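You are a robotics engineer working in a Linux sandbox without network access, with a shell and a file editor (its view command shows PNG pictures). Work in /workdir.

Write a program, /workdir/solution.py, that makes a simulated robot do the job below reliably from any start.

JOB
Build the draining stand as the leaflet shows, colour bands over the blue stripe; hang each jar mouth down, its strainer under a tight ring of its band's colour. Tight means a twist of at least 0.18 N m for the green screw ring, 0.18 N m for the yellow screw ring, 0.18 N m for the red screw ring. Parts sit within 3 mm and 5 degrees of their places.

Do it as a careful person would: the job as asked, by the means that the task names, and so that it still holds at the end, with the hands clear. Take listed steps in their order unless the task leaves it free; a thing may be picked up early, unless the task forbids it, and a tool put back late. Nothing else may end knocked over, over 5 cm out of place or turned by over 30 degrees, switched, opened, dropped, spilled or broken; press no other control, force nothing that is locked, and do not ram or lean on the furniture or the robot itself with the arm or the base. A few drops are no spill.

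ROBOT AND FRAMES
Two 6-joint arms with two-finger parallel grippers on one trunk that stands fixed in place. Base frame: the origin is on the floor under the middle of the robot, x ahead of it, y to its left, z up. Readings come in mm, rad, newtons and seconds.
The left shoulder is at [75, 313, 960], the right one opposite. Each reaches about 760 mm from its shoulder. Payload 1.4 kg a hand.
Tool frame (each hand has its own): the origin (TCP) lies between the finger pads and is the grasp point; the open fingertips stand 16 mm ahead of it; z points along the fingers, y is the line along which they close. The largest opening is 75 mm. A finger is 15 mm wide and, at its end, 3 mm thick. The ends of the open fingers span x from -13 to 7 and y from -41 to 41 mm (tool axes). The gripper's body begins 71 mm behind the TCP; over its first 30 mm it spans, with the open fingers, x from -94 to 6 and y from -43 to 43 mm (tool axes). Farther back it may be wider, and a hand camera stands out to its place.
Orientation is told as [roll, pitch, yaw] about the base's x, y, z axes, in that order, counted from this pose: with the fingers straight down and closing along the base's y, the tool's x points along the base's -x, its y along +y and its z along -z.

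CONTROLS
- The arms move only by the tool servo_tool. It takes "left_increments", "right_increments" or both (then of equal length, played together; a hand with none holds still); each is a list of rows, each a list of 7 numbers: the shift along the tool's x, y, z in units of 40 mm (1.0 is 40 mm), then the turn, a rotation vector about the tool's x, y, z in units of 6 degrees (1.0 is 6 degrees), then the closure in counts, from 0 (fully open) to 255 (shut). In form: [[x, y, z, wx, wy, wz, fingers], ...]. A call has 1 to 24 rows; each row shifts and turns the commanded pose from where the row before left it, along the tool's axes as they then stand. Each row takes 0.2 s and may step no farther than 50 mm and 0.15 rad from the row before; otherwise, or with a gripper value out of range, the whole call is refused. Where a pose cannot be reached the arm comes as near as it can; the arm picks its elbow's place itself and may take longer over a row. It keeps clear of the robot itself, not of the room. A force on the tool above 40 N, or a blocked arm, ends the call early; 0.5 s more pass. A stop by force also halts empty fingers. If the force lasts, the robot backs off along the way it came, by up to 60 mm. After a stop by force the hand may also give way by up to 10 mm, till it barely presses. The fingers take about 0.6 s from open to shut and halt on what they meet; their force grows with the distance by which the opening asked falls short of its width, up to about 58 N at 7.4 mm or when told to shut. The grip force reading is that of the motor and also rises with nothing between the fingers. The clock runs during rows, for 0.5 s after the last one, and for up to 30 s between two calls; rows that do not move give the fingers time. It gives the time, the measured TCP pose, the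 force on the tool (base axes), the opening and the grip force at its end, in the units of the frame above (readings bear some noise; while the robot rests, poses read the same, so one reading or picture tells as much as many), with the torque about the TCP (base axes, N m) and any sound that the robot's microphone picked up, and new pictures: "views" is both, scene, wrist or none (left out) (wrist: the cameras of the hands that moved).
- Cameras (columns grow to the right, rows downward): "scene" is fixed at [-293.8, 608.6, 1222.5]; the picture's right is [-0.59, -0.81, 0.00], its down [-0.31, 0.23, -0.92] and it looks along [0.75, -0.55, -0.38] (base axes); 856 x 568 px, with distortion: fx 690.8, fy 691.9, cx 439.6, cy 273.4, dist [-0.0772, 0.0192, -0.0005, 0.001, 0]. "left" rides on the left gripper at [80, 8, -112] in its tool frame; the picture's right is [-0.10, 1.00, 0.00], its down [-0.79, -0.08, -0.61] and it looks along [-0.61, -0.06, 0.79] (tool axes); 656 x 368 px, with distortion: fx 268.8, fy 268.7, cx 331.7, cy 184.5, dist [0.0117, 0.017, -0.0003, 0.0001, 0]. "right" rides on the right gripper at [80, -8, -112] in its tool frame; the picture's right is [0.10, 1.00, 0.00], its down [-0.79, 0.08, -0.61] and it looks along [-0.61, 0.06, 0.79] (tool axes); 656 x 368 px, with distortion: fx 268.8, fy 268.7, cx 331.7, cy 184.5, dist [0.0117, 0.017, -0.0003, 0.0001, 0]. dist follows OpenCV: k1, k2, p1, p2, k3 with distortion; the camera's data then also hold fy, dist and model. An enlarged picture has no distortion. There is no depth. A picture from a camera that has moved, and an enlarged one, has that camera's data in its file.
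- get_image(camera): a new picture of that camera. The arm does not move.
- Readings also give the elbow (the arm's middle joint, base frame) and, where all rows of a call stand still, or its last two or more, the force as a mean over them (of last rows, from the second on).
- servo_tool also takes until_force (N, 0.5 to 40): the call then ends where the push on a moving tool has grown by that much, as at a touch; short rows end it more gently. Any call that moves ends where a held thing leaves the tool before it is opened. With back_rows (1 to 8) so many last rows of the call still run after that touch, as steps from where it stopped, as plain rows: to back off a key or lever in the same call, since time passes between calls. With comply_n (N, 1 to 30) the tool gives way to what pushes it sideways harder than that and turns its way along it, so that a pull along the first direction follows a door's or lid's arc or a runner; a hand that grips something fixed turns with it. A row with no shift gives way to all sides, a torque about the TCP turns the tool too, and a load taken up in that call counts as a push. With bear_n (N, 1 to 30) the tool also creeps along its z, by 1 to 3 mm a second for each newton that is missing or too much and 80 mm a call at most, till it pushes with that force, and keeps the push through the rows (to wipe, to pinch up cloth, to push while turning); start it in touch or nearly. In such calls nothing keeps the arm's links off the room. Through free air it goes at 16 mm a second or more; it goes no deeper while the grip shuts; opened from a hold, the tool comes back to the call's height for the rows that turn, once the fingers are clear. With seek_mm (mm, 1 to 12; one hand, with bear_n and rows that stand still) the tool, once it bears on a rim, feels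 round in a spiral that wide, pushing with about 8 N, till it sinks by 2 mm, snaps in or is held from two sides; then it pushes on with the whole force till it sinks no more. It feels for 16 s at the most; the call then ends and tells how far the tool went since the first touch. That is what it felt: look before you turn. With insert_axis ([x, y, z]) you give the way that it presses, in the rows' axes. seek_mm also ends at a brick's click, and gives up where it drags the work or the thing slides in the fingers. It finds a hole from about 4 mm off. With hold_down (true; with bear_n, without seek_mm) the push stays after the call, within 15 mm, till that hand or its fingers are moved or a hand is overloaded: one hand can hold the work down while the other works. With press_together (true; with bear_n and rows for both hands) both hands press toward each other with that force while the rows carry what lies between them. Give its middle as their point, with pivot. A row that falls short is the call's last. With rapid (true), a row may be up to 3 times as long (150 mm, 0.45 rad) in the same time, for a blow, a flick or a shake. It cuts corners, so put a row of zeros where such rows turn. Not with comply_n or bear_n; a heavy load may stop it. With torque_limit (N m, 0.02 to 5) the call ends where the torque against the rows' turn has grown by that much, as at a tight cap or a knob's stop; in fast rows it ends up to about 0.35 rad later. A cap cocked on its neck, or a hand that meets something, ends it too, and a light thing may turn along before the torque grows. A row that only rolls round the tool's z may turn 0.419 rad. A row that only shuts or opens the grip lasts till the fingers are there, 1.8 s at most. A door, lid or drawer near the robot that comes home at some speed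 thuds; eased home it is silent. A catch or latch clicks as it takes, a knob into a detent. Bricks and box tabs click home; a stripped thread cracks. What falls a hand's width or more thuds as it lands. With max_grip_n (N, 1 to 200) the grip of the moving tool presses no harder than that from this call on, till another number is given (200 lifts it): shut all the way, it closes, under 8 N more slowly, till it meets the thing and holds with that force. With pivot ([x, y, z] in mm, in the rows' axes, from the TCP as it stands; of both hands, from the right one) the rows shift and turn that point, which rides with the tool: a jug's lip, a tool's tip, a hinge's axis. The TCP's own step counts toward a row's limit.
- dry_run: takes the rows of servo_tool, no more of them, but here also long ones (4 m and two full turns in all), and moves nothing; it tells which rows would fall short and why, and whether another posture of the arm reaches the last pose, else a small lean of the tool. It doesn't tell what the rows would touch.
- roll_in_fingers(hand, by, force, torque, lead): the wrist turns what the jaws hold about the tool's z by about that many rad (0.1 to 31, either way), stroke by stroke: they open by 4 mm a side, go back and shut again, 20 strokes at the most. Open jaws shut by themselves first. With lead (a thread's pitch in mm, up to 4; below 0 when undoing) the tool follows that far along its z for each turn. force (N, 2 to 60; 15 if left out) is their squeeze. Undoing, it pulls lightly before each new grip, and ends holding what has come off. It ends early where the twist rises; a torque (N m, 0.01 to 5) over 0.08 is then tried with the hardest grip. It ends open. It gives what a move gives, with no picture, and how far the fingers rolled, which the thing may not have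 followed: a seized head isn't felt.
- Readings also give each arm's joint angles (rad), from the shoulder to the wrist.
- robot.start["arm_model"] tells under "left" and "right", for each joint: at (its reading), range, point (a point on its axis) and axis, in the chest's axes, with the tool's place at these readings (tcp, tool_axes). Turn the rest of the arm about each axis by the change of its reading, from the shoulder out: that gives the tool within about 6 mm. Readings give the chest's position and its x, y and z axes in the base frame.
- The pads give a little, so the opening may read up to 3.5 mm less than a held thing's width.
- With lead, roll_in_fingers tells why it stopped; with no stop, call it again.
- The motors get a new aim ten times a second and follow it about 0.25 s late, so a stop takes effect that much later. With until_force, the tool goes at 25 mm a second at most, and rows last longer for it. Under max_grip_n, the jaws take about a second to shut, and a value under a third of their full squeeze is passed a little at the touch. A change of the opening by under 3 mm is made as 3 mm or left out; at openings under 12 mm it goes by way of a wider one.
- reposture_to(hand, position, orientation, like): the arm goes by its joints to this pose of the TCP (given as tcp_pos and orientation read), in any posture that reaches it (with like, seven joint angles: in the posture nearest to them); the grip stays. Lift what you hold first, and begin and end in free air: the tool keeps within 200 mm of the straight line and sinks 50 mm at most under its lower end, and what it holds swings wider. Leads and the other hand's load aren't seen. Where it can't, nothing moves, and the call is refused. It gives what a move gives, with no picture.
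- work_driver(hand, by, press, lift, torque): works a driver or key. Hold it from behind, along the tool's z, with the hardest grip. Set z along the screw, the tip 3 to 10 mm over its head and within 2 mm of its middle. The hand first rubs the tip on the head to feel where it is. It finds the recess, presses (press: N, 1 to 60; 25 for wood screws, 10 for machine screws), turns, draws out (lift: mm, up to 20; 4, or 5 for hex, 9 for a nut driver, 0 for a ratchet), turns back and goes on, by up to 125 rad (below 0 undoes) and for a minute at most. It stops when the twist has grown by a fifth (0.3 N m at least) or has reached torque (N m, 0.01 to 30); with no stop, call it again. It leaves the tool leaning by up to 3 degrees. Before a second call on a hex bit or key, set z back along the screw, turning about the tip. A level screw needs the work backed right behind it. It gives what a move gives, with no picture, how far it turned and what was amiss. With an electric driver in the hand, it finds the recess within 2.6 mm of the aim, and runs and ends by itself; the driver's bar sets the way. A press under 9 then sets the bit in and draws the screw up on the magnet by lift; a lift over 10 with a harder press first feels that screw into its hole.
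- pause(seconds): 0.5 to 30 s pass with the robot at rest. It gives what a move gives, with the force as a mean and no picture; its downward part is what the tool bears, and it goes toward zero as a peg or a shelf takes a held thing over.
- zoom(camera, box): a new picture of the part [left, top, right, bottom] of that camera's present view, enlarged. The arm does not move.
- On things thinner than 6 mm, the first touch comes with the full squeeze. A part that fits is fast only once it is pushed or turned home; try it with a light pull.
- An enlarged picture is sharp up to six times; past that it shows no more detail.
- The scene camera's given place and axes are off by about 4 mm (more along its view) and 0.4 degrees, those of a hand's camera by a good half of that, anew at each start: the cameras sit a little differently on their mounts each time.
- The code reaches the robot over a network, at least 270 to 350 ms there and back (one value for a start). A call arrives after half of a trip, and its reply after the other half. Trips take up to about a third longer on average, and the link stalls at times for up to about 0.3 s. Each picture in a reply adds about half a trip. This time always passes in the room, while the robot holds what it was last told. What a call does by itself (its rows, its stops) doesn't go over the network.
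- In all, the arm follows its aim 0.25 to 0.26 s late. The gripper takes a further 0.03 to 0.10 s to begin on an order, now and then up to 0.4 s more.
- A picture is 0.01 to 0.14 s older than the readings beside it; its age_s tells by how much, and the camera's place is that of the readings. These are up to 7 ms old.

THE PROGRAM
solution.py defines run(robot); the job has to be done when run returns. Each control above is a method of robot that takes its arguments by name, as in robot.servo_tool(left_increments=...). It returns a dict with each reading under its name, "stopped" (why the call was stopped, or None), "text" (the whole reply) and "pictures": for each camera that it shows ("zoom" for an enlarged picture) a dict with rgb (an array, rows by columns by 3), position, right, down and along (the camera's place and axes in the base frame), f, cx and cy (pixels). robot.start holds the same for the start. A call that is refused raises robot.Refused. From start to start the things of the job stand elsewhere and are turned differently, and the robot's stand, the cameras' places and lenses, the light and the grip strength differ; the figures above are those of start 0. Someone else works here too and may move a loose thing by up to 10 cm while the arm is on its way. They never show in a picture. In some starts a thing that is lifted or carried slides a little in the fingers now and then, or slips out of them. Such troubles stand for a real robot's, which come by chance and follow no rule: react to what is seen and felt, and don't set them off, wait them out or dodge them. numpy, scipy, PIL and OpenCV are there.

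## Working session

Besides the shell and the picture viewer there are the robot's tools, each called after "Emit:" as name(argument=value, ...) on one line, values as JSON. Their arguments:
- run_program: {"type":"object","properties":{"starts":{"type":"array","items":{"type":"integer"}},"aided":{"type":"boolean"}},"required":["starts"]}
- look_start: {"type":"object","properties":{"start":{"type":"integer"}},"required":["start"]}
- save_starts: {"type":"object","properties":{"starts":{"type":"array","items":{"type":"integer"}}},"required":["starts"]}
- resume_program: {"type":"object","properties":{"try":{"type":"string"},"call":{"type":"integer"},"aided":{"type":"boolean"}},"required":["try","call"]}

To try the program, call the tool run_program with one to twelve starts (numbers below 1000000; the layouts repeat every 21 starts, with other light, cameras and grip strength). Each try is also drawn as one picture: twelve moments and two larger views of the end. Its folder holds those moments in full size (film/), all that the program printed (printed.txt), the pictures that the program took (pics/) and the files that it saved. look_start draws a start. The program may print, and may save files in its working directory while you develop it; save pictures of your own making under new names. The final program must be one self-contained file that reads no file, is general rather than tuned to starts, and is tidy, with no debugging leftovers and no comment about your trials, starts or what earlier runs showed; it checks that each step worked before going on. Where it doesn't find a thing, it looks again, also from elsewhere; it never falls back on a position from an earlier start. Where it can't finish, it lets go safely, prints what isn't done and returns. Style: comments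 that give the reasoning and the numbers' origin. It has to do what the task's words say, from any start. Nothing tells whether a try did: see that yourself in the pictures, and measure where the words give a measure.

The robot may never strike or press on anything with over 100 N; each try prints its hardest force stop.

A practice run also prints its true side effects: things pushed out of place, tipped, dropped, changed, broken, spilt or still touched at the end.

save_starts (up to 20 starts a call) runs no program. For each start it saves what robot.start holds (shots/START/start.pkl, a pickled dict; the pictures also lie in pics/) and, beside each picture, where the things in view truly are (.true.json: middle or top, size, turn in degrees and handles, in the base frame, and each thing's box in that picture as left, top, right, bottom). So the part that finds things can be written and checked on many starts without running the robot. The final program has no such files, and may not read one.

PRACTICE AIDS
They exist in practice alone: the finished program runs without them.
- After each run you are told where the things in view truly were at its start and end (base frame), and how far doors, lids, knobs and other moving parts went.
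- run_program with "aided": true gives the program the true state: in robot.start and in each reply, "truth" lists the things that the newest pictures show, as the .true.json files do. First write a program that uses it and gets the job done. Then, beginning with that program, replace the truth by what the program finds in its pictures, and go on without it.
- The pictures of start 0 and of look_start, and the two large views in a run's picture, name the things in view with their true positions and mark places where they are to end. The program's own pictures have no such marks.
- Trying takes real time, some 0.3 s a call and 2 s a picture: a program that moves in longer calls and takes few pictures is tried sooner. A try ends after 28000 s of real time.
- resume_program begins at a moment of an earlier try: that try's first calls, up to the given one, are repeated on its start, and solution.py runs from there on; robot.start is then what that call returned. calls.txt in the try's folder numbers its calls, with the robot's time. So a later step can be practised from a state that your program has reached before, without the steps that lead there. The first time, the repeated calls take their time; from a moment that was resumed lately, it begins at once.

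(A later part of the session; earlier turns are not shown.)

```bash
cd /workdir/dev/src; wc -l *; cat 95_job.py
```

```text
   104 10_geometry.py
    61 20_kinematics.py
   239 30_shapes.py
   109 40_arm.py
   262 50_pictures.py
   113 60_estimate.py
   333 70_finding.py
   274 80_planning.py
   149 85_motion.py
   478 90_handling.py
   136 92_searching.py
   386 95_job.py
  2644 total


# ----------------------------------------------------------------------------------------------------------------
# The job. Every step starts from what is known to be done, so after a mishap it is simply begun again.
# ----------------------------------------------------------------------------------------------------------------

STROKE = 180 * DEG  # what the wrist can roll in one go, with room to spare
PITCH = 4.0  # of the jars' thread; a ring that lies loose on the neck is home after a turn and a third
LOOSE_RING = RING_HOME + 1.3 * PITCH
ON_RING = pose(9 * UP, DOWN)  # the tool on a ring's axis, with the finger tips level with the ring's lower edge
BY_THE_RING = Grips("capped jar", pose(RING_HOME * UP) @ ON_RING[None], *np.array([[46.0], [60.0], [0.0]]))
TIGHT = 0.33  # N m: the 0.18 that is asked for, the 0.1 that the readings may be off by, and a margin
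ATTEMPTS, ROUNDS = 7, 3  # for each step, and for the whole job


def sits(thing, T):
    """Whether a part is at T. A close fit keeps it within 2 mm, and one that hasn't gone in is 8 mm high or more.
    Only a ring that has been screwed on can truly be too low."""
    change = difference(nearest(twins(thing.kind, T, 2), thing.pose), thing.pose)
    off = norm([change[0], change[1], max(change[2], -change[2] / 3)])
    return not thing.holder and off < SEATED and norm(change[3:]) < 5 * DEG


def stroke_start(arm, ring_pose, things, spare):
    """The tool's pose on a ring from which the arm can roll through a whole stroke and lift the jar, with so many
    degrees to spare in its joints and mm round its hand, or None."""
    tools = ring_pose @ ON_RING @ turn(2, np.arange(0, 360, 10) * DEG)
    angles = arm.angles_for(np.array([tools, shifted(tools, RISE * UP)]))
    room = gaps(arm, np.nan_to_num(angles[0]), 60, things).min(-1)
    ease = np.minimum(leeway(angles).min(0) / DEG, room - 8)
    ease = np.min([np.roll(ease, -k) for k in range(round(STROKE / DEG / 10) + 1)], 0)
    return tools[ease.argmax()] if ease.max() > spare else None


def rolling(arm, angles):
    """Aims that roll the tool about its axis by each of the angles and follow the thread meanwhile."""
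    tools = arm.tool() @ pose(np.outer(np.r_[0, angles], UP) * PITCH / (2 * np.pi)) @ turn(2, np.r_[0, angles])
    postures = arm.angles_for(tools)
    return arm.aim + postures[1:] - postures[0]


class Job(Searcher):
    def __init__(self, robot):
        super().__init__(robot)
        self.tight = set()  # the colours of the rings that have been tightened
        self.screwer = None  # the arm that turns the rings; the other one holds the jar then, and hangs it

    def take_stock(self):
        """Calibrates the arms and finds the parts. Returns the views."""
        views = self.survey()
        self.estimate, self.table = first_estimate(self.arms, views)
        for thing in self.known("leg") + self.known("bar"):
            self.estimate.add(Thing("holder" if thing.kind == "leg" else "trestles", thing.pose), LEVEL)
        return views

    def read_marks(self, views):
        for thing in self.known("bar") + self.known("dish"):
            self.orient(thing, views)

    def look_closer(self, views):
        """Looks from nearby for the parts that the survey has left in doubt."""
        for kind, colour, count in PARTS:
            for _ in range(count - len(self.known(kind, colour)) if kind in GRIPS else 0):
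                look = colour or LOOKS[kind]
                thing = (self.seek(kind, look, views, WHOLE_TABLE, self.things)
                         or self.hunt(kind, look, DISTRICTS, self.things))
                if thing:
                    self.estimate.add(thing, uncertainty_of(thing, self.things))

    def effort(self, thing, obstacles):
        """The cost of the best grip on a thing; it is least for one that is in a hand already."""
        if thing.holder:
            return -1
        return min(usable(arm, GRIPS[thing.kind], thing.pose, obstacles).cost() for arm in self.arms.values())

    def clear_site(self):
        """Sets the parts aside that the finished stand would put out of reach."""
        dish = self.part("dish")
        stand = [Thing("bar", dish.pose @ pose(BAR_HEIGHT * UP))]
        stand += [Thing("capped jar", stand[0].pose @ pose((x, 0, BAR_HALF + JAR_SHOULDER), DOWN)) for x in HOLES]
        fixed = [thing for thing in self.things if thing.kind not in GRIPS]
        for thing in self.known("jar") + self.known("strainer") + self.known("ring"):
            if thing.holder:
                self.stow(thing.holder)
            elif (dish.distance(thing.pose[:3, 3]) < 200
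                  and self.effort(thing, fixed + stand) > max(self.effort(thing, fixed), 1) + 0.5):
                self.set_aside(thing)

    def known(self, kind, colour=None):
        return [thing for thing in self.estimate.all(kind) if not colour or colour in thing.colour]

    def part(self, kind, colour=None, taken=()):
        """A part of this kind: the one that is in hand, or else the easiest to take. It is hunted if none is known."""
        options = [thing for thing in self.known(kind, colour) if thing not in taken]
        if not options:
            thing = self.hunt(kind, colour or LOOKS[kind], DISTRICTS, self.things)
            if not thing:
                raise Missing(f"no {colour + ' ' if colour else ''}{kind} can be found")
            self.estimate.add(thing, uncertainty_of(thing, self.things))
            return thing
        return min(options, key=lambda thing: self.effort(thing, self.besides(thing))) if options[1:] else options[0]

    def part_at(self, kind, goal):
        """The part of this kind that is at the goal or nearly so, or None."""
        return next((thing for thing in self.known(kind) if goal.beside(thing)), None)

    def confirm(self, thing, goal):
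        """Whether a part sits at its goal. One that seems a little off may only have been seen badly, so it is
        looked at from two sides before it is touched."""
        if goal.beside(thing) and not sits(thing, goal.place()):
            views = self.views_of(carry(thing.pose, thing.shape.corners), (170, 330))
            for host in goal.hosts:
                with contextlib.suppress(Lost):  # the part may well hide it
                    self.recognise(host, views)
            self.recognise(thing, views)
        return sits(thing, goal.place())

    def seat(self, thing, goal):
        """Brings a part to its goal, unless it is there. From then on its height and its upright axis are known,
        but for a ring's, which depend on how its thread meets the jar's."""
        if not self.confirm(thing, goal):
            self.put(thing, goal)
            if not self.confirm(thing, goal):
                raise Mishap(f"the {thing.kind} doesn't sit in its place")
        thing.base, T = goal.base, goal.place()
        if thing.kind != "ring":
            thing.seat = inverse(thing.base.pose) @ T
            self.relocate(thing, swung(pose([*thing.pose[:2, 3], T[2, 3]], thing.pose[:3, :3]), T[:3, 2]), None, SETTLED)
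        return thing

    def laid_bar(self):
        """The bar if it lies on the stand, else None."""
        return next((bar for bar in self.known("bar")
                     if bar.base and bar.seat is not None and laid_flat(bar, self.things) is not None), None)

    def build_stand(self):
        """Stands both legs in the dish's sockets and lays the bar on them. The bar's frame has the bands on the same
        side as the dish's frame has the stripe, so it only has to be laid parallel."""
        if self.laid_bar():
            return
        dish = self.part("dish")
        sockets = [Goal(lambda x=x: dish.pose @ pose((x, 0, SOCKET_FLOOR + LEG_HALF)), [dish],
                        lambda x=x: carry(dish.pose, rectangle(6, 26, SOCKET_TOP, x, step=12)[:, :3]),
                        SOCKET_TOP - SOCKET_FLOOR) for x in ENDS]
        legs = []
        for goal in sockets:
            taken = [self.part_at("leg", socket) for socket in sockets]
            legs.append(self.seat(self.part_at("leg", goal) or self.part("leg", taken=taken), goal))
        if not all(self.confirm(leg, goal) for leg, goal in zip(legs, sockets)):
            raise Mishap("a leg has left its socket")

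        def on_legs():
            a, b = (leg.pose[:2, 3] for leg in legs)
            return pose([*(a + b) / 2, TABLE + BAR_HEIGHT]) @ turn(2, np.arctan2(*(b - a)[::-1]))

        def tenons():
            return np.vstack([carry(leg.pose, rectangle(3.5, 12, LEG_HALF, step=8)[:, :3]) for leg in legs])

        self.seat(self.part("bar"), Goal(on_legs, legs, tenons, LEG_HALF - LEG_SHOULDER))

    def hole(self, bar, colour):
        """The goal of the jar whose ring has this colour."""
        x = self.holes[colour]
        return Goal(lambda: bar.pose @ pose((x, 0, BAR_HALF + JAR_SHOULDER), DOWN), [bar],
                    lambda: carry(bar.pose, circle(24.5, BAR_HALF, 8, x)[:, :3]), RING_HOME + RING_HALF - JAR_SHOULDER, 110)

    def hangs(self, bar, colour):
        place = self.hole(bar, colour).place()
        return colour in self.tight and any(sits(jar, place) for jar in self.known("capped jar", colour))

    def hang_jar(self, colour):
        """Fits a jar with its strainer and ring while it stands upright, where both can be seen and lie still, and
        then hangs it by its shoulder in the hole by the ring's colour."""
        self.build_stand()
        bar = self.laid_bar()
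        if self.hangs(bar, colour):
            return
        goal = self.hole(bar, colour)
        capped = self.known("capped jar", colour)
        wanted = {arm: usable(arm, GRIPS["capped jar"], goal.place(), self.besides(*capped), goal.rise)
                  for arm in self.arms.values()}
        hanger = min(wanted, key=lambda arm: wanted[arm].cost() + norm(bar.pose[:3, 3] - FOOT[arm.hand]) / 100)
        self.screwer = self.other(hanger)
        jar = capped[0] if capped else self.cap_jar(colour)
        if colour not in self.tight:
            if jar.holder is not self.screwer or angle_between(jar.pose[:3, 2], -UP) > 8 * DEG:
                self.stand_for_work(jar)
                self.pick(self.screwer, jar, BY_THE_RING)
            self.hand_over(self.screwer, wanted[hanger], STROKE)
            self.tighten(jar)
            self.tight.add(colour)
            self.withdraw(self.screwer)
        self.seat(jar, goal)

    def fitted(self, jar):
        return [thing for thing in self.things if thing.base is jar]

    def workable(self, jar, T, spare):
        """Whether a jar at T stands upright and firm, with room to wander while its ring is turned. The more is asked
        to spare the earlier the step, so that a millimetre's change doesn't overturn a choice later on."""
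        others = [thing for thing in self.besides(jar, *self.fitted(jar)) if not thing.holder]
        level = np.ptp(ground(others, T[:3, 3] + circle(JAR_RADIUS + 4 + spare, 0, 16)[:, :3])) == 0
        return (T[2, 2] > 0.99 and level and self.table.distance(T[:3, 3]) < 14 - spare - BRINK
                and stroke_start(self.screwer, T @ pose(LOOSE_RING * UP), others, spare) is not None)

    def stand_for_work(self, jar):
        """Stands a jar where the screwing arm has room for whole strokes, if it doesn't stand so already."""
        if jar.holder or not self.workable(jar, jar.pose, 0 if self.fitted(jar) else 3):
            spots = free_spots(self.table, self.besides(jar), self.screwer, self.other(self.screwer), JAR_RADIUS + 12)
            places = [T for T in pose(np.reshape(spots, (-1, 3))) @ STANDING.pose if self.workable(jar, T, 5)]
            if not places:
                raise Mishap("there is no room to work on a jar")
            self.put(jar, Goal(lambda: places[0]))
            if not self.workable(jar, jar.pose, 0):
                raise Mishap("the jar doesn't stand where it was put")

    def cap_jar(self, colour):
        """Puts strainer and ring on a jar and starts the thread. Returns the three as one thing, in the screwing hand."""
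        taken = [ring.base for ring in self.known("ring") if ring.colour != colour]
        jars = sorted((jar for jar in self.known("jar") if jar not in taken), key=lambda jar: -len(self.fitted(jar)))
        ready = [jar for jar in jars if self.fitted(jar) or jar.holder or self.workable(jar, jar.pose, 3)]
        jar = ready[0] if ready else self.part("jar", taken=taken)
        self.stand_for_work(jar)

        def rim():
            return carry(jar.pose, circle(NECK_RADIUS, JAR_HALF, 8)[:, :3])

        goal = Goal(lambda: jar.pose @ pose((MESH_TOP - STRAINER_HALF) * UP), [jar], rim, 2 * STRAINER_HALF - FLANGE)
        strainer, ring = self.part_at("strainer", goal), self.part("ring", colour)
        if ring.base is jar and not (strainer and self.confirm(strainer, goal)):
            self.set_aside(ring)
        strainer = self.seat(strainer or self.part("strainer"), goal)
        goal = Goal(lambda: jar.pose @ pose(LOOSE_RING * UP), [jar, strainer], rim, MESH_TOP + RING_HALF - LOOSE_RING)
        self.start_thread(jar, strainer, self.seat(ring, goal))
        capped = Thing("capped jar", pose([*ring.pose[:2, 3], jar.pose[2, 3]]), colour + " jade")
        for thing in (jar, strainer, ring):
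            self.estimate.remove(thing)
        self.close_on(self.screwer, capped, 46)
        self.nudge(self.screwer, RISE * UP, 8)
        self.check_hold(self.screwer, self.look([self.screwer]))
        return capped

    def start_thread(self, jar, strainer, ring):
        """Two strokes, pressing with 5 N. The jar slips round on the table for part of each, but the ring takes
        more than half a turn of thread, which is enough to lift the jar by."""
        arm = self.screwer
        aimed = stroke_start(arm, pose(ring.pose[:3, 3]), self.besides(jar, *self.fitted(jar)), -3)
        if aimed is None:
            raise Mishap("there is no room to turn the ring")
        self.fingers(arm, BY_THE_RING.openings[0])
        self.travel(arm, arm.angles_for(shifted(aimed, RISE * UP)))
        if self.recognise(ring, self.look([arm])) > MOVED:
            raise Lost(ring)
        for stroke in range(2):
            if stroke:
                self.fingers(arm, BY_THE_RING.openings[0])
                self.move({arm: rolling(arm, np.linspace(0, -STROKE, 14)[1:])})
                self.recognise(ring, self.look([arm]))
            views = self.measure([arm], [ring], carry(ring.pose, ring.shape.corners))
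            if not stroke and not shows_mesh(ring, views[0]):
                raise Misjudged(strainer, "there is no strainer under the ring")
            tool = pose([*ring.pose[:2, 3], jar.pose[2, 3] + LOOSE_RING - 1.5 * stroke + ON_RING[2, 3]], aimed[:3, :3])
            self.glide(arm, shifted(tool, 25 * UP * (not stroke)), 2)
            self.glide(arm, tool, 0.8, (0, 0, 12))
            self.fingers(arm, 0)
            arm.held_width = BY_THE_RING.widths[0]
            if not arm.holding():
                raise Lost(ring)
            between = inverse(arm.tool()) @ ring.pose
            aims = rolling(arm, np.linspace(0, STROKE, 24)[1:])
            self.move({arm: aims + lead_for(aims, -5 * UP)})
            self.relax(arm)
            jar.pose = shifted(jar.pose, ((arm.tool() @ between)[:3, 3] - ring.pose[:3, 3]) * [1, 1, 0])
            ring.pose = pose([*(arm.tool() @ between)[:2, 3], ring.pose[2, 3] - 1.5])

    def twist(self):
        """The twist on the ring as each of the two hands reads it."""
        axis = self.screwer.tool()[:3, 2]
        return np.array([-self.screwer.torque @ axis, self.other(self.screwer).torque @ axis])

    def tighten(self, jar):
        """Screws the ring home while the other hand holds the jar. Once it is seated, the twist grows by 0.03 N m
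        for each degree, so the last steps are short: the fingers would slip off at about 0.7 N m."""
        arm = self.screwer
        for _ in range(5):
            start, rolled = arm.tool(), 0
            while rolled < STROKE - 5 * DEG:
                step = min((10 if self.twist().mean() < 0.12 else 5) * DEG, STROKE - rolled)
                self.move({arm: rolling(arm, [step])})
                rolled += step
                if self.twist().mean() > TIGHT:
                    self.note(self.robot.pause(seconds=0.5))
                    self.trace("tight", rolled / DEG, self.twist())
                    if self.twist().mean() > TIGHT and self.twist().min() > 0.8 * TIGHT:
                        return
                if not all(hand.holding() for hand in self.arms.values()):
                    raise Mishap("a hand has slipped off the jar")
            self.relax(arm)
            self.fingers(arm, BY_THE_RING.openings[0])
            self.move({arm: rolling(arm, np.linspace(0, -rolled, 14)[1:])})
            self.check_hold(jar.holder, self.look(self.arms.values()))
            self.measure(self.arms.values(), [jar], carry(jar.place(), jar.shape.corners))
            self.glide(arm, nearest(twins(jar.kind, jar.place(), 2) @ BY_THE_RING.poses[0], start), 0.8, (0, 0, 12), 1)
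            self.fingers(arm, 0)
        raise Mishap("the ring turns and turns without getting tight")

    def inspect(self):
        """Looks the stand over, so that whatever has got out of place since it was put is done again."""
        bar = self.laid_bar()
        if bar:
            things = [bar] + [jar for jar in self.known("capped jar") if bar.distance(jar.place()[:3, 3]) < 70]
            views = self.views_of(np.vstack([carry(thing.place(), thing.shape.corners) for thing in things]), (250, 400))
            if not views:
                raise Mishap("there is no way to look at the stand")
            for thing in things:
                self.recognise(thing, views)

    def persist(self, step, *arguments):
        """Runs a step till it works. Returns None then, or else the last mishap. Whatever goes wrong, even in the
        reckoning, the hands are made safe before anything else is tried."""
        mishap = None
        for attempt in range(ATTEMPTS + 1):
            try:
                if mishap:
                    self.recover(mishap)
                if attempt == ATTEMPTS or isinstance(mishap, Missing):
                    break
                step(*arguments)
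                return None
            except Exception as error:
                if str(error) != str(mishap):
                    print(f"{step.__name__}: {error}")
                mishap = error
        return mishap

    def finish(self):
        """Puts down whatever is still held and takes both hands clear."""
        self.free_hands()
        for arm in self.arms.values():
            self.fingers(arm, WIDEST)
            self.travel(arm, PARKED[arm.hand])

    def abandon(self):
        """The last resort for things that can't be put away: they go straight down onto whatever lies below."""
        for arm in self.arms.values():
            if arm.held:
                lowest = carry(arm.held.place(), arm.held.shape.corners)[:, 2].min()
                self.sink(arm, shifted(arm.tool(), (TABLE - lowest) * UP))
                self.let_go(arm, arm.held.place(), LOOSE)
        self.finish()

    def undone(self):
        bar = self.laid_bar()
        jars = [f"the {colour} jar" for colour in BANDS if not (bar and self.hangs(bar, colour))]
        return ["the stand"] * (not bar) + jars

    def work(self):
        """Does the job, and returns what of it isn't done. Only what a last look has confirmed counts as done."""
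        views = self.take_stock()
        unread = self.persist(self.read_marks, views)
        self.persist(self.look_closer, views)
        self.persist(self.clear_site)
        undone = []
        for _ in range(ROUNDS):
            if not self.persist(self.build_stand):
                for colour in self.hanging_order(self.laid_bar()):
                    self.persist(self.hang_jar, colour)
            unseen = self.persist(self.inspect)
            undone = self.undone() + ["a last look at the stand"] * bool(unseen)
            if not undone:
                break
        unclear = self.persist(self.finish) and self.persist(self.abandon)
        return undone + ["making sure of the stripe's side"] * bool(unread) + ["taking the hands clear"] * bool(unclear)

    def hanging_order(self, bar):
        """The hole farthest from the nearer arm comes first, so that the hand needn't reach over a jar."""
        foot = min(FOOT.values(), key=lambda foot: norm(bar.pose[:3, 3] - foot))
        return sorted(self.holes, key=lambda colour: -norm(carry(bar.pose, self.holes[colour] * X[None])[0] - foot))


def run(robot):
    try:
        undone = Job(robot).work()
    except (Mishap, robot.Refused) as error:  # only the survey isn't tried again, and the hands are empty during it
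        undone = [f"the whole job, as the table couldn't be surveyed ({error})"]
    print("Not done: " + "; ".join(undone) if undone else "The stand is built and all three jars hang in it.")
```

```bash
cd /workdir/dev/src; cat 80_planning.py 85_motion.py
```

```text
# ----------------------------------------------------------------------------------------------------------------
# Planning: ways to hold a part, postures that reach it and paths that keep clear of everything.
# ----------------------------------------------------------------------------------------------------------------

TRUNK, UNKNOWN = Thing("trunk", np.eye(4)), Thing("unknown", pose(TABLE * UP))
RISE = 65.0  # the hand comes down from this high, which brings the finger tips over a standing jar
FAR = 45.0  # gaps wider than this aren't worked out
ROOM = 28.0  # kept on the way: the arm cuts corners by up to 15 mm and hangs up to 10 mm low
BRINK = 60.0  # nothing is put down or worked on nearer than this to the table's edge
GUARD = 20.0  # the robot holds an arm back that comes this near to an arm
PARKED = {"left": np.array([55, -25, 125, 65, 0, 0]) * DEG, "right": np.array([-55, -25, 125, 65, 0, 0]) * DEG}


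class Grips:
    """Ways to hold a part: the tool's pose in the part's frame, the width between the pads, the opening on the way
    in, and a cost for those that hold it less well or are awkward. They may use up slack degrees of the joints'
    margins, and half as many mm of the gaps."""

    def __init__(self, kind, poses, widths, openings, costs, slack=0.0):
        self.kind, self.poses, self.widths, self.openings, self.costs = kind, poses, widths, openings, costs
        self.slack = slack

    def __getitem__(self, which):
        return Grips(self.kind, self.poses[which], self.widths[which], self.openings[which], self.costs[which], self.slack)

    def __len__(self):
        return len(self.costs)

    def cost(self):
        return self.costs.min(initial=np.inf)

    def best(self):
        return self[self.costs.argmin()]


def pinches(kind, *places):
    """Each place is (point, the axis along which the fingers close, width, how far toward the tips the point lies,
    the fingers' room a side on the way in, cost). The hand may come from any side about the closing axis."""
    rows = []
    for point, axis, width, depth, room, cost in places:
        for flip, tilt in itertools.product((0,) if SHAPES[kind].round else (0, np.pi), np.arange(0, 360, 6) * DEG):
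            closing = turn(2, flip + np.pi / 2 * (axis == 0))
            # The narrow end of a finger is centred on x = 2.
            T = pose(point, DOWN) @ closing @ turn(1, tilt) @ pose((-2, 0, -depth))
            rows.append((T, width, min(width + 2 * room, WIDEST), cost))
    grips = Grips(kind, *map(np.array, zip(*rows)))
    centres, radii = hand_balls(grips.poses, grips.openings)
    return grips[(SHAPES[kind].distance(centres) - radii).min(-1) > 2.5]


BODY_PINCHES = [((0, 0, z), 1, 2 * JAR_RADIUS, 2, 9.5, 0) for z in (15, -8, -30)]
GRIPS = {
    "leg": pinches("leg", ((0, 0, 16), 0, 10, 4, 10, 0), ((0, 0, -22), 0, 10, 6, 10, 0.3),
                   ((0, 0, 12), 1, 50, 13.5, 8, 0.8), ((0, 0, 12), 1, 50, 15.5, 8, 1.2)),
    # The bar is too wide for the hand, so it is taken by a web between two holes, or by the rail beside one.
    "bar": pinches("bar", *[((x, 0, 0), 0, 27, depth, 13, cost) for x in (-37, 37) for depth, cost in ((9, 0), (15, 1))],
                   *[((0, y, 0), 1, 13.5, depth, 13, cost) for y in (-30.5, 30.5) for depth, cost in ((9, 0.3), (15, 1))]),
    "ring": pinches("ring", ((0, 0, 0), 1, 46, 12, 8, 0), ((0, 0, 2), 1, 46, 12, 8, 0.2)),
    # Only the very tips hold a strainer's flange, so that they stay above the jar's rim until the plug is in.
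    "strainer": pinches("strainer", ((0, 0, 5.5), 1, 38, 13, 8, 0), ((0, 0, -2), 1, 32, 12, 9, 1)),
    "jar": pinches("jar", *BODY_PINCHES, ((0, 0, 44), 1, 2 * NECK_RADIUS, 10, 8, 0.4)),
    "capped jar": pinches("capped jar", *BODY_PINCHES, ((0, 0, RING_HOME), 1, 46, 12, 8, 0.3)),
}


def grip_in_use(arm):
    """The grip that the arm has now, as a set of one. It is always a little off the one that was planned, which is
    no reason to give the plan up."""
    opening = min(arm.held_width + 12, WIDEST)
    return Grips(arm.held.kind, inverse(arm.held.pose)[None], *np.array([[arm.held_width], [opening], [0.0]]), slack=4)


def twins(kind, T, step=10):
    """The poses in which a part looks just as it does at T."""
    spins = np.arange(0, 360, step if SHAPES[kind].round else 180 if kind == "leg" else 360)
    return T @ turn(2, spins * DEG)


def ball_gaps(a, b):
    """The least gap between two sets of balls."""
    (centres_a, radii_a), (centres_b, radii_b) = a, b
    squares = ((centres_a ** 2).sum(-1)[..., :, None] + (centres_b ** 2).sum(-1)[..., None, :]
               - 2 * centres_a @ np.swapaxes(centres_b, -1, -2))
    return (np.sqrt(np.abs(squares)) - radii_a[:, None] - radii_b).min((-1, -2))


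def gaps(arm, angles, widths, things, loaded=False):
    """For each posture, the gaps to the table, to the arm's own upper part, to the trunk and to each thing."""
    centres, radii = arm.balls(angles, widths, loaded)
    upper, hand = len(LINK_BALLS[0]), sum(map(len, LINK_BALLS))
    radii = radii + 3 * (radii > 12)  # the bulky parts are known less well than the fingers
    found = [(centres[..., 2] - radii).min(-1) - TABLE,
             ball_gaps((centres[:, :upper], radii[:upper]), (centres[:, hand::3], radii[hand::3])) - GUARD - arm.shyness]
    centres, radii = centres[:, upper - 1:], np.broadcast_to(radii[upper - 1:], centres[:, upper - 1:, 0].shape)
    for thing in [TRUNK] + [thing for thing in things if thing.holder is not arm]:
        points, bulk = local(thing.place(), centres), radii + arm.shyness * (thing is TRUNK)
        corners = thing.shape.corners
        near = np.maximum(points - corners.max(0), corners.min(0) - points).max(-1) < bulk + FAR
        gap = np.full(near.shape, FAR)
        gap[near] = thing.shape.distance(points[near]) - bulk[near]
        found.append(gap.min(-1))
    return np.minimum(np.stack(found, -1), FAR)


def usable(arm, grips, T, things, rise=RISE):
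    """Those of the grips with which the arm can come straight down to a part at T from rise mm above, and go back up.
    Each is turned to its handiest twin, and what is awkward about it is added to its cost."""
    spins, things = twins(grips.kind, np.eye(4)), things + [Thing(grips.kind, T)]
    tools = T @ spins[:, None] @ grips.poses
    at = np.nonzero(tools[..., 2, 2] < 0.35)
    centres, radii = hand_balls(tools[at], grips.openings[at[1]])
    least_gap, least_room = 0.8 - grips.slack / 2, -grips.slack * DEG
    keep = ((centres[..., 2] - radii).min(-1) - TABLE > least_gap) & (leeway(arm.angles_for(tools[at])) > least_room)
    at = at[0][keep], at[1][keep]
    cost = 0.4 * (1 + tools[at][:, 2, 2])
    for height in (0, rise, rise / 2, rise / 5):
        angles = arm.angles_for(shifted(tools[at], height * UP))
        room = leeway(angles)
        gap = np.vstack([gaps(arm, np.nan_to_num(angles[i:i + 200]), grips.openings[at[1][i:i + 200]], things)
                         for i in range(0, max(len(angles), 1), 200)])
        cost += 0.3 * ramp(room, 15 * DEG, 0) + 0.5 * np.exp(-np.maximum(gap, 0) / 4).sum(-1)
        keep = (room > least_room) & (gap.min(-1) > least_gap + 7 * (height == rise))
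        at, cost = (at[0][keep], at[1][keep]), cost[keep]
    costs = np.full(tools.shape[:2], np.inf)
    costs[at] = cost
    poses, costs = spins[costs.argmin(0)] @ grips.poses, grips.costs + costs.min(0)
    return Grips(grips.kind, poses, grips.widths, grips.openings, costs, grips.slack)[np.isfinite(costs)]


def free_spots(table, things, taker, giver, radius):
    """Places on the table or a board where one arm can put a part of this radius down for the other, best first. At
    340 mm from its foot an arm stands upright over a part with the most room in all its joints. Well inside the
    table's edge, a part that tips over or slips out stays on the table."""
    spots = np.c_[tuple(grid(np.arange(200, 620, 15), np.arange(-600, 601, 15), (0,)))]
    spots[:, 2] = ground(things, spots)
    inside = -table.distance(spots)
    room = inside - BRINK
    for thing in [TRUNK] + things:
        if thing.holder is None:
            corners = carry(thing.pose, thing.shape.corners)
            away = Convex([(x, y, z) for x, y, _ in corners for z in (-1e4, 1e4)]).distance(spots)
            # The hand's bulk begins 45 mm up, so low things may be nearer than tall ones, or the dish that gets tall.
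            low = corners[:, 2].max() < TABLE + 45 and thing.kind != "dish"
            if thing.kind == "board":
                room = np.minimum(room, np.abs(away) - min(radius, 50) - 5)
            else:
                room = np.minimum(room, away + 55 * low - 65 - 0.7 * radius)
    out = {arm: norm((spots - FOOT[arm.hand])[:, :2]) for arm in (taker, giver)}
    worth = (np.minimum(room, 35) / 60 + np.minimum(inside, 160) / 120 - np.abs(out[taker] - 340) / 120
             - np.maximum(out[giver] - 400, 0) / 150)
    worth[room < 0] = -np.inf
    found = []
    while np.isfinite(worth.max()) and len(found) < 8:
        found.append(spots[worth.argmax()])
        worth[norm(spots - found[-1]) < 50] = -np.inf
    return found


def plan_handover(giver, taker, grips, things, random, roll=0.0):
    """The giver's posture and the taker's grip for passing a part on in the air, or None. The taker comes in along
    its fingers; the giver can still roll by so much, and leaves along its own."""
    part = giver.held
    spins = twins(part.kind, np.eye(4), 15)
    which = np.tile(np.arange(len(grips)), len(spins))
    poses = (spins[:, None] @ grips.poses).reshape(-1, 4, 4)
    rolls = turn(2, np.linspace(0, roll, 1 + int(roll / 0.7)))
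    centres, radii = hand_balls(inverse(part.pose) @ rolls, grip_in_use(giver).openings[0])
    givers_hand = centres.reshape(-1, 3), np.tile(radii, len(rolls))
    room = np.full(len(poses), FAR)
    for back, i in itertools.product((0, 15, 40), range(0, len(poses), 50)):
        some = slice(i, i + 50)
        centres, radii = hand_balls(poses[some] @ pose(-back * UP), grips.openings[which[some]])
        room[some] = np.minimum(room[some], ball_gaps((centres, radii), givers_hand))
        room[some][(part.shape.distance(centres) - radii).min(-1) < 2] = 0
    free = np.flatnonzero(room > 5)
    if not len(free):
        return None
    tools = pose(random.uniform((280, -130, 900), (520, 130, 1100), (12000, 3)), Rotation.random(12000, random).as_matrix())
    moves = np.vstack([rolls, pose(-RISE * UP) @ rolls[[0, -1]]])
    ease = leeway(giver.angles_for(tools[:, None] @ moves)).min(-1)
    pick, grip = random.choice(np.flatnonzero(ease > 0), 20000), random.choice(free, 20000)
    takes = tools[pick] @ part.pose @ poses[grip]
    ease = np.min([ease[pick]] + [leeway(taker.angles_for(takes @ T)) for T in (np.eye(4), pose(-RISE * UP))], 0)
    cost = (grips.costs[which[grip]] + 2 * ramp(ease, 20 * DEG, 0) + 2 * ramp(room[grip], 40, 0)
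            + (tools[pick, 2, 3] - TABLE) / 500 + 0.5 * ramp(tools[pick, 0, 3], 400, 280))  # low, and well over the table
    for i in np.argsort(np.where(ease > 0, cost, np.inf))[:min(200, (ease > 0).sum())]:
        gives = giver.angles_for(tools[pick[i]] @ moves)
        comes = taker.angles_for(takes[i] @ np.array([np.eye(4), pose(-RISE * UP)]))
        others = [thing for thing in things if thing is not part]
        if min(gaps(giver, gives, WIDEST, things, True).min(), gaps(taker, comes, WIDEST, others).min()) > ROOM:
            centres, radii = taker.balls(comes[0], WIDEST)
            if ball_gaps(giver.balls(gives, WIDEST), (centres[radii > 30], radii[radii > 30])).min() > 40:
                chosen = grips[which[grip[i]]]
                chosen.poses = poses[grip[i]]
                return gives[0], chosen
    return None


def path_length(angles):
    """How far the hand travels over each step; a turn counts as the way of a point 300 mm from it."""
    tools = links(angles)[3]
    steps = difference(tools[:-1], tools[1:])
    return np.maximum(norm(steps[:, :3]), 300 * norm(steps[:, 3:]))


def plan_path(arm, goal, things, other, random):
    """Corners of a path in joint space from the arm's posture to the goal; None if there is none. Of all the straight
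    pieces between some handy postures, only those on the shortest way so far are checked."""
    others_balls = other.balls(other.angles, other.width)

    def slack(angles):
        apart = ball_gaps(arm.balls(angles, arm.width, True), others_balls) - GUARD - arm.shyness
        return np.minimum(gaps(arm, angles, arm.width, things, True).min(-1), apart)

    ends = np.array([arm.angles, goal])
    end_slack, end_tools = slack(ends), links(ends)[3]

    def clear(angles):
        away = norm(links(angles)[3][:, None, :3, 3] - end_tools[:, :3, 3])
        return slack(angles) > np.minimum(ROOM, (end_slack - 2 + 0.25 * away).min(-1))

    lifted = [solve_angles(shifted(end_tools, height * UP)) for height in (40, 90)]
    leaning = [ends + np.array([0, -2, 1, 0, 0, 0]) * k * DEG for k in (4, 9, 16)]
    mixed = ends[0] + random.uniform(-0.2, 1.2, (60, 6)) * (goal - ends[0]) + random.normal(0, 0.25, (60, 6))
    nodes = np.vstack([*lifted, *leaning, mixed - np.array([0, 0.3, 0, 0, 0, 0]), PARKED[arm.hand]])
    nodes = nodes[leeway(nodes) > 0]
    nodes = np.vstack([ends, nodes[clear(nodes)]])
    lengths = norm((nodes[:, None] - nodes) * [3, 3, 2.5, 1.5, 1.2, 0.8]) + 0.15
    checked = set()
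    while len(checked) < 400:
        before = dijkstra(lengths, indices=1, return_predecessors=True)[1]
        if before[0] < 0:
            break
        way = [0]
        while way[-1] != 1:
            way.append(before[way[-1]])
        for a, b in zip(way, way[1:]):
            if (a, b) not in checked:
                checked.add((a, b))
                if not clear(np.linspace(nodes[a], nodes[b], 3 + int(lengths[a, b] * 12))).all():
                    lengths[a, b] = lengths[b, a] = np.inf
                    break
        else:
            return nodes[way]
    return None


def vantage(arm, marks, things, busy, random, distances, across):
    """A posture from which the arm's camera sees the marks well, or None. It keeps clear of the other arm in each of
    its busy postures, and looks across the given line of sight if it can."""
    count, middle = 12000, marks.mean(0)
    heading, dip = random.uniform(0, 2 * np.pi, count), random.uniform(15, 80, count) * DEG
    distance = random.uniform(*distances, count)
    # The marks should show 15 degrees above the picture's middle, where the fingers are out of the way.
    cameras = (pose(middle) @ turn(2, heading) @ turn(1, np.pi / 2 + dip) @ pose(-distance[:, None] * UP)
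               @ turn(2, random.uniform(0, 2 * np.pi, count)) @ turn(0, -15 * DEG))
    angles = arm.angles_for(cameras @ inverse(arm.lens))
    worth = -distance / 150 - np.abs(dip - 45 * DEG) - 0.1 * norm(angles - arm.angles)
    if across is not None:
        worth += 1.5 * norm(cross(unit(middle - cameras[:, :3, 3]), across))
    reachable, free = np.flatnonzero(leeway(angles) > 3 * DEG), []
    for some in np.array_split(reachable[np.argsort(-worth[reachable])], 1 + len(reachable) // 200):
        if len(some) and len(free) < 40:
            room = gaps(arm, angles[some], WIDEST, things + [UNKNOWN], True).min(-1)
            for balls in busy:
                room = np.minimum(room, ball_gaps(arm.balls(angles[some], WIDEST, True), balls) - GUARD - arm.shyness - 5)
            free += some[room > ROOM][:40].tolist()
    for i in free:
        eye = cameras[i, :3, 3]
        hidden = [thing.shape.hides(local(thing.place(), eye), local(thing.place(), marks), 3) for thing in things]
        worth[i] -= 4 * np.any(hidden + [behind(balls, eye, marks) for balls in busy], 0).mean()
    return angles[max(free, key=lambda i: worth[i])] if free else None


# ----------------------------------------------------------------------------------------------------------------
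# Moving. The joints are soft, about 0.4 N for each mm that the aim leads the tool, and they stick. So the aim is
# kept track of, each move is corrected by the readings, and a push is simply an aim that lies beyond the touch.
# ----------------------------------------------------------------------------------------------------------------

TRAILING = 22.0  # mm; in free air a hand comes to rest within 15 mm of its aim, even with a load


class Mishap(Exception):
    """Something didn't go as planned; the step is begun again from what can then be seen."""


class Body:
    """Both arms with their cameras."""

    def __init__(self, robot):
        self.robot, self.reply = robot, robot.start
        self.arms = {hand: Arm(hand, robot.start) for hand in HANDS}

    def other(self, arm):
        return self.arms[HANDS[1 - HANDS.index(arm.hand)]]

    def note(self, reply):
        self.reply = reply
        for hand, arm in self.arms.items():
            arm.angles, arm.width = read_angles(reply, hand), reply[hand + "_grip_width"]
            arm.force = np.array(reply.get(hand + "_mean force", reply[hand + "_ft_force"]))
            arm.torque = np.array(reply[hand + "_torque"])

    def play(self, aims, **options):
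        """Leads each arm through its list of aims, a row for each. Returns why it was stopped, if it was."""
        rows = {}
        for arm, path in aims.items():
            tools = links(np.vstack([arm.aim, path]))[3]
            if np.isnan(tools).any():
                raise Mishap("the way leads out of the arm's reach")
            steps = inverse(tools[:-1]) @ tools[1:]
            rows[arm] = np.c_[steps[:, :3, 3] / 40, rotation_vector(steps[:, :3, :3]) / (6 * DEG),
                              np.full(len(steps), arm.closure)]
        for part in np.array_split(np.arange(len(path)), -(-len(path) // 24)):
            increments = {arm.hand + "_increments": rows[arm][part].tolist() for arm in rows}
            self.note(self.robot.servo_tool(**increments, **options))
            stopped = self.reply["stopped"]
            # After a stop, and after a row that has fallen short, the robot takes the pose it has reached for its aim.
            short = [arm for arm in aims if any(key.startswith(arm.hand + " hand out of reach") for key in self.reply)]
            for arm in aims:
                arm.aim = arm.angles.copy() if stopped or arm in short else np.array(aims[arm][part[-1]])
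            for arm in short:
                if path_length(np.array([arm.angles, aims[arm][-1]]))[0] > TRAILING:
                    arm.shyness = min(arm.shyness + 10, 30)
                    stopped = stopped or f"the robot has held its {arm.hand} arm back"
            if stopped or short:
                return stopped
        return None

    def move(self, aims):
        """Plays rows that nothing should stop."""
        stopped = self.play(aims)
        if stopped:
            raise Mishap(stopped)

    def follow(self, ways):
        """Takes each arm along the corners of its way, gently at both ends. An empty hand goes at up to 200 mm a second,
        and a full one at 120, so that what slips out of it isn't thrown."""
        dense, lengths = {}, {}
        for arm, corners in ways.items():
            corners = np.vstack([arm.aim, corners])
            dense[arm] = np.vstack([corners[:1]] + [np.linspace(a, b, 25)[1:] for a, b in zip(corners, corners[1:])])
            lengths[arm] = np.r_[0, np.cumsum(path_length(dense[arm]) + 1e-6)]
            arm.wobble = np.zeros(6)
        longest = max(length[-1] for length in lengths.values())
        marks, stride = [0.0], 24 if any(arm.held for arm in ways) else 40
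        while marks[-1] < longest:
            marks.append(marks[-1] + min(stride, 10 + 0.7 * marks[-1], 4 + 0.45 * (longest - marks[-1])))
        shares = np.minimum(np.array(marks[1:]) / longest, 1)
        self.move({arm: np.c_[tuple(np.interp(shares * lengths[arm][-1], lengths[arm], a) for a in dense[arm].T)]
                   for arm in ways})
        for arm in ways:
            self.check_free(arm)

    def check_free(self, arm):
        """The arms are too soft to be stopped by force in time. A hand that trails its aim by far has met something."""
        if path_length(np.array([arm.aim, arm.angles]))[0] > TRAILING:
            raise Mishap(f"the {arm.hand} hand has met something")

    def line_to(self, arm, change, step):
        """Aims that shift the tool along a straight line, and turn it if the change has six numbers."""
        change = np.r_[change, np.zeros(6 - len(change))]
        count = int(max(norm(change[:3]), 150 * norm(change[3:])) / step) + 1
        angles = arm.angles_for(nudged(arm.tool(), np.linspace(0, 1, count + 1)[:, None] * change))
        return arm.aim + angles[1:] - angles[0]

    def nudge(self, arm, change, step=12.0):
        """Goes along a straight line, as far as the arm's reach allows."""
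        aims = self.line_to(arm, change, step)
        aims = aims[np.minimum.accumulate(leeway(aims)) > min(leeway(arm.aim), 0) - 3 * DEG]
        if not len(aims):
            raise Mishap("the way leads out of the arm's reach")
        self.move({arm: aims})

    def glide(self, arm, T, within=1.0, point=(0, 0, 0), height=0.6):
        """Goes straight to a pose through free air, and corrects till this point of the tool reads within so many mm
        of its place; an error in height counts by the given share."""
        for attempt in range(6):
            now = arm.tool()
            change = difference(now, T)
            miss = (T - now)[:3] @ np.r_[point, 1]
            if max(norm(miss * [1, 1, height]), 80 * norm(change[3:])) < within:
                break
            aims = self.line_to(arm, change * (np.array([1, 1, height, 0.5, 0.5, 0.5]) if attempt else 1), 12)
            # A joint only moves once its aim leads by its sticking. Making up half of that keeps it from hunting.
            way = np.tanh((aims[-1] - arm.aim) / (0.08 * DEG))
            aims += 0.5 * np.abs(way) * (STICKING * way - (arm.aim - arm.angles))
            self.move({arm: np.vstack([aims, aims[-1]])})
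            self.check_free(arm)

    def relax(self, arm):
        """Takes the aim back to where the tool is, so that it no longer pushes."""
        lead = path_length(np.array([arm.aim, arm.angles]))[0]
        self.move({arm: np.linspace(arm.aim, arm.angles, 2 + int(lead / 10))[1:]})

    def fingers(self, arm, width):
        """Opens to a width, or shuts with all the force at 0."""
        closure = float(np.clip(round(255 * (1 - width / WIDEST)), 0, 255))
        if closure != arm.closure:
            arm.closure = closure
            self.move({arm: [arm.aim]})

    def stances(self):
        return {hand: Stance(arm) for hand, arm in self.arms.items()}

    def look(self, arms, around=None):
        """New views from the arms' cameras, enlarged round the given points if there are any."""
        self.note(self.robot.pause(seconds=0.5))  # an arm creeps on for a moment after a move
        stances, views = self.stances(), []
        for arm in arms:
            if around is None:
                picture = self.robot.get_image(camera=arm.hand)["pictures"][arm.hand]
            else:
                whole = View(arm.first_picture, arm.hand, stances)
                pixels = np.clip(whole.project(around), 0, whole.size)
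                half = np.minimum(np.maximum(np.ptp(pixels, axis=0) / 2 + 10, whole.size / 12), whole.size / 2)
                middle = np.clip((pixels.min(0) + pixels.max(0)) / 2, half, whole.size - half)
                box = np.r_[middle - half, middle + half].round().astype(int).tolist()
                picture = self.robot.zoom(camera=arm.hand, box=box)["pictures"]["zoom"]
            views.append(View(picture, arm.hand, stances))
        return views
```

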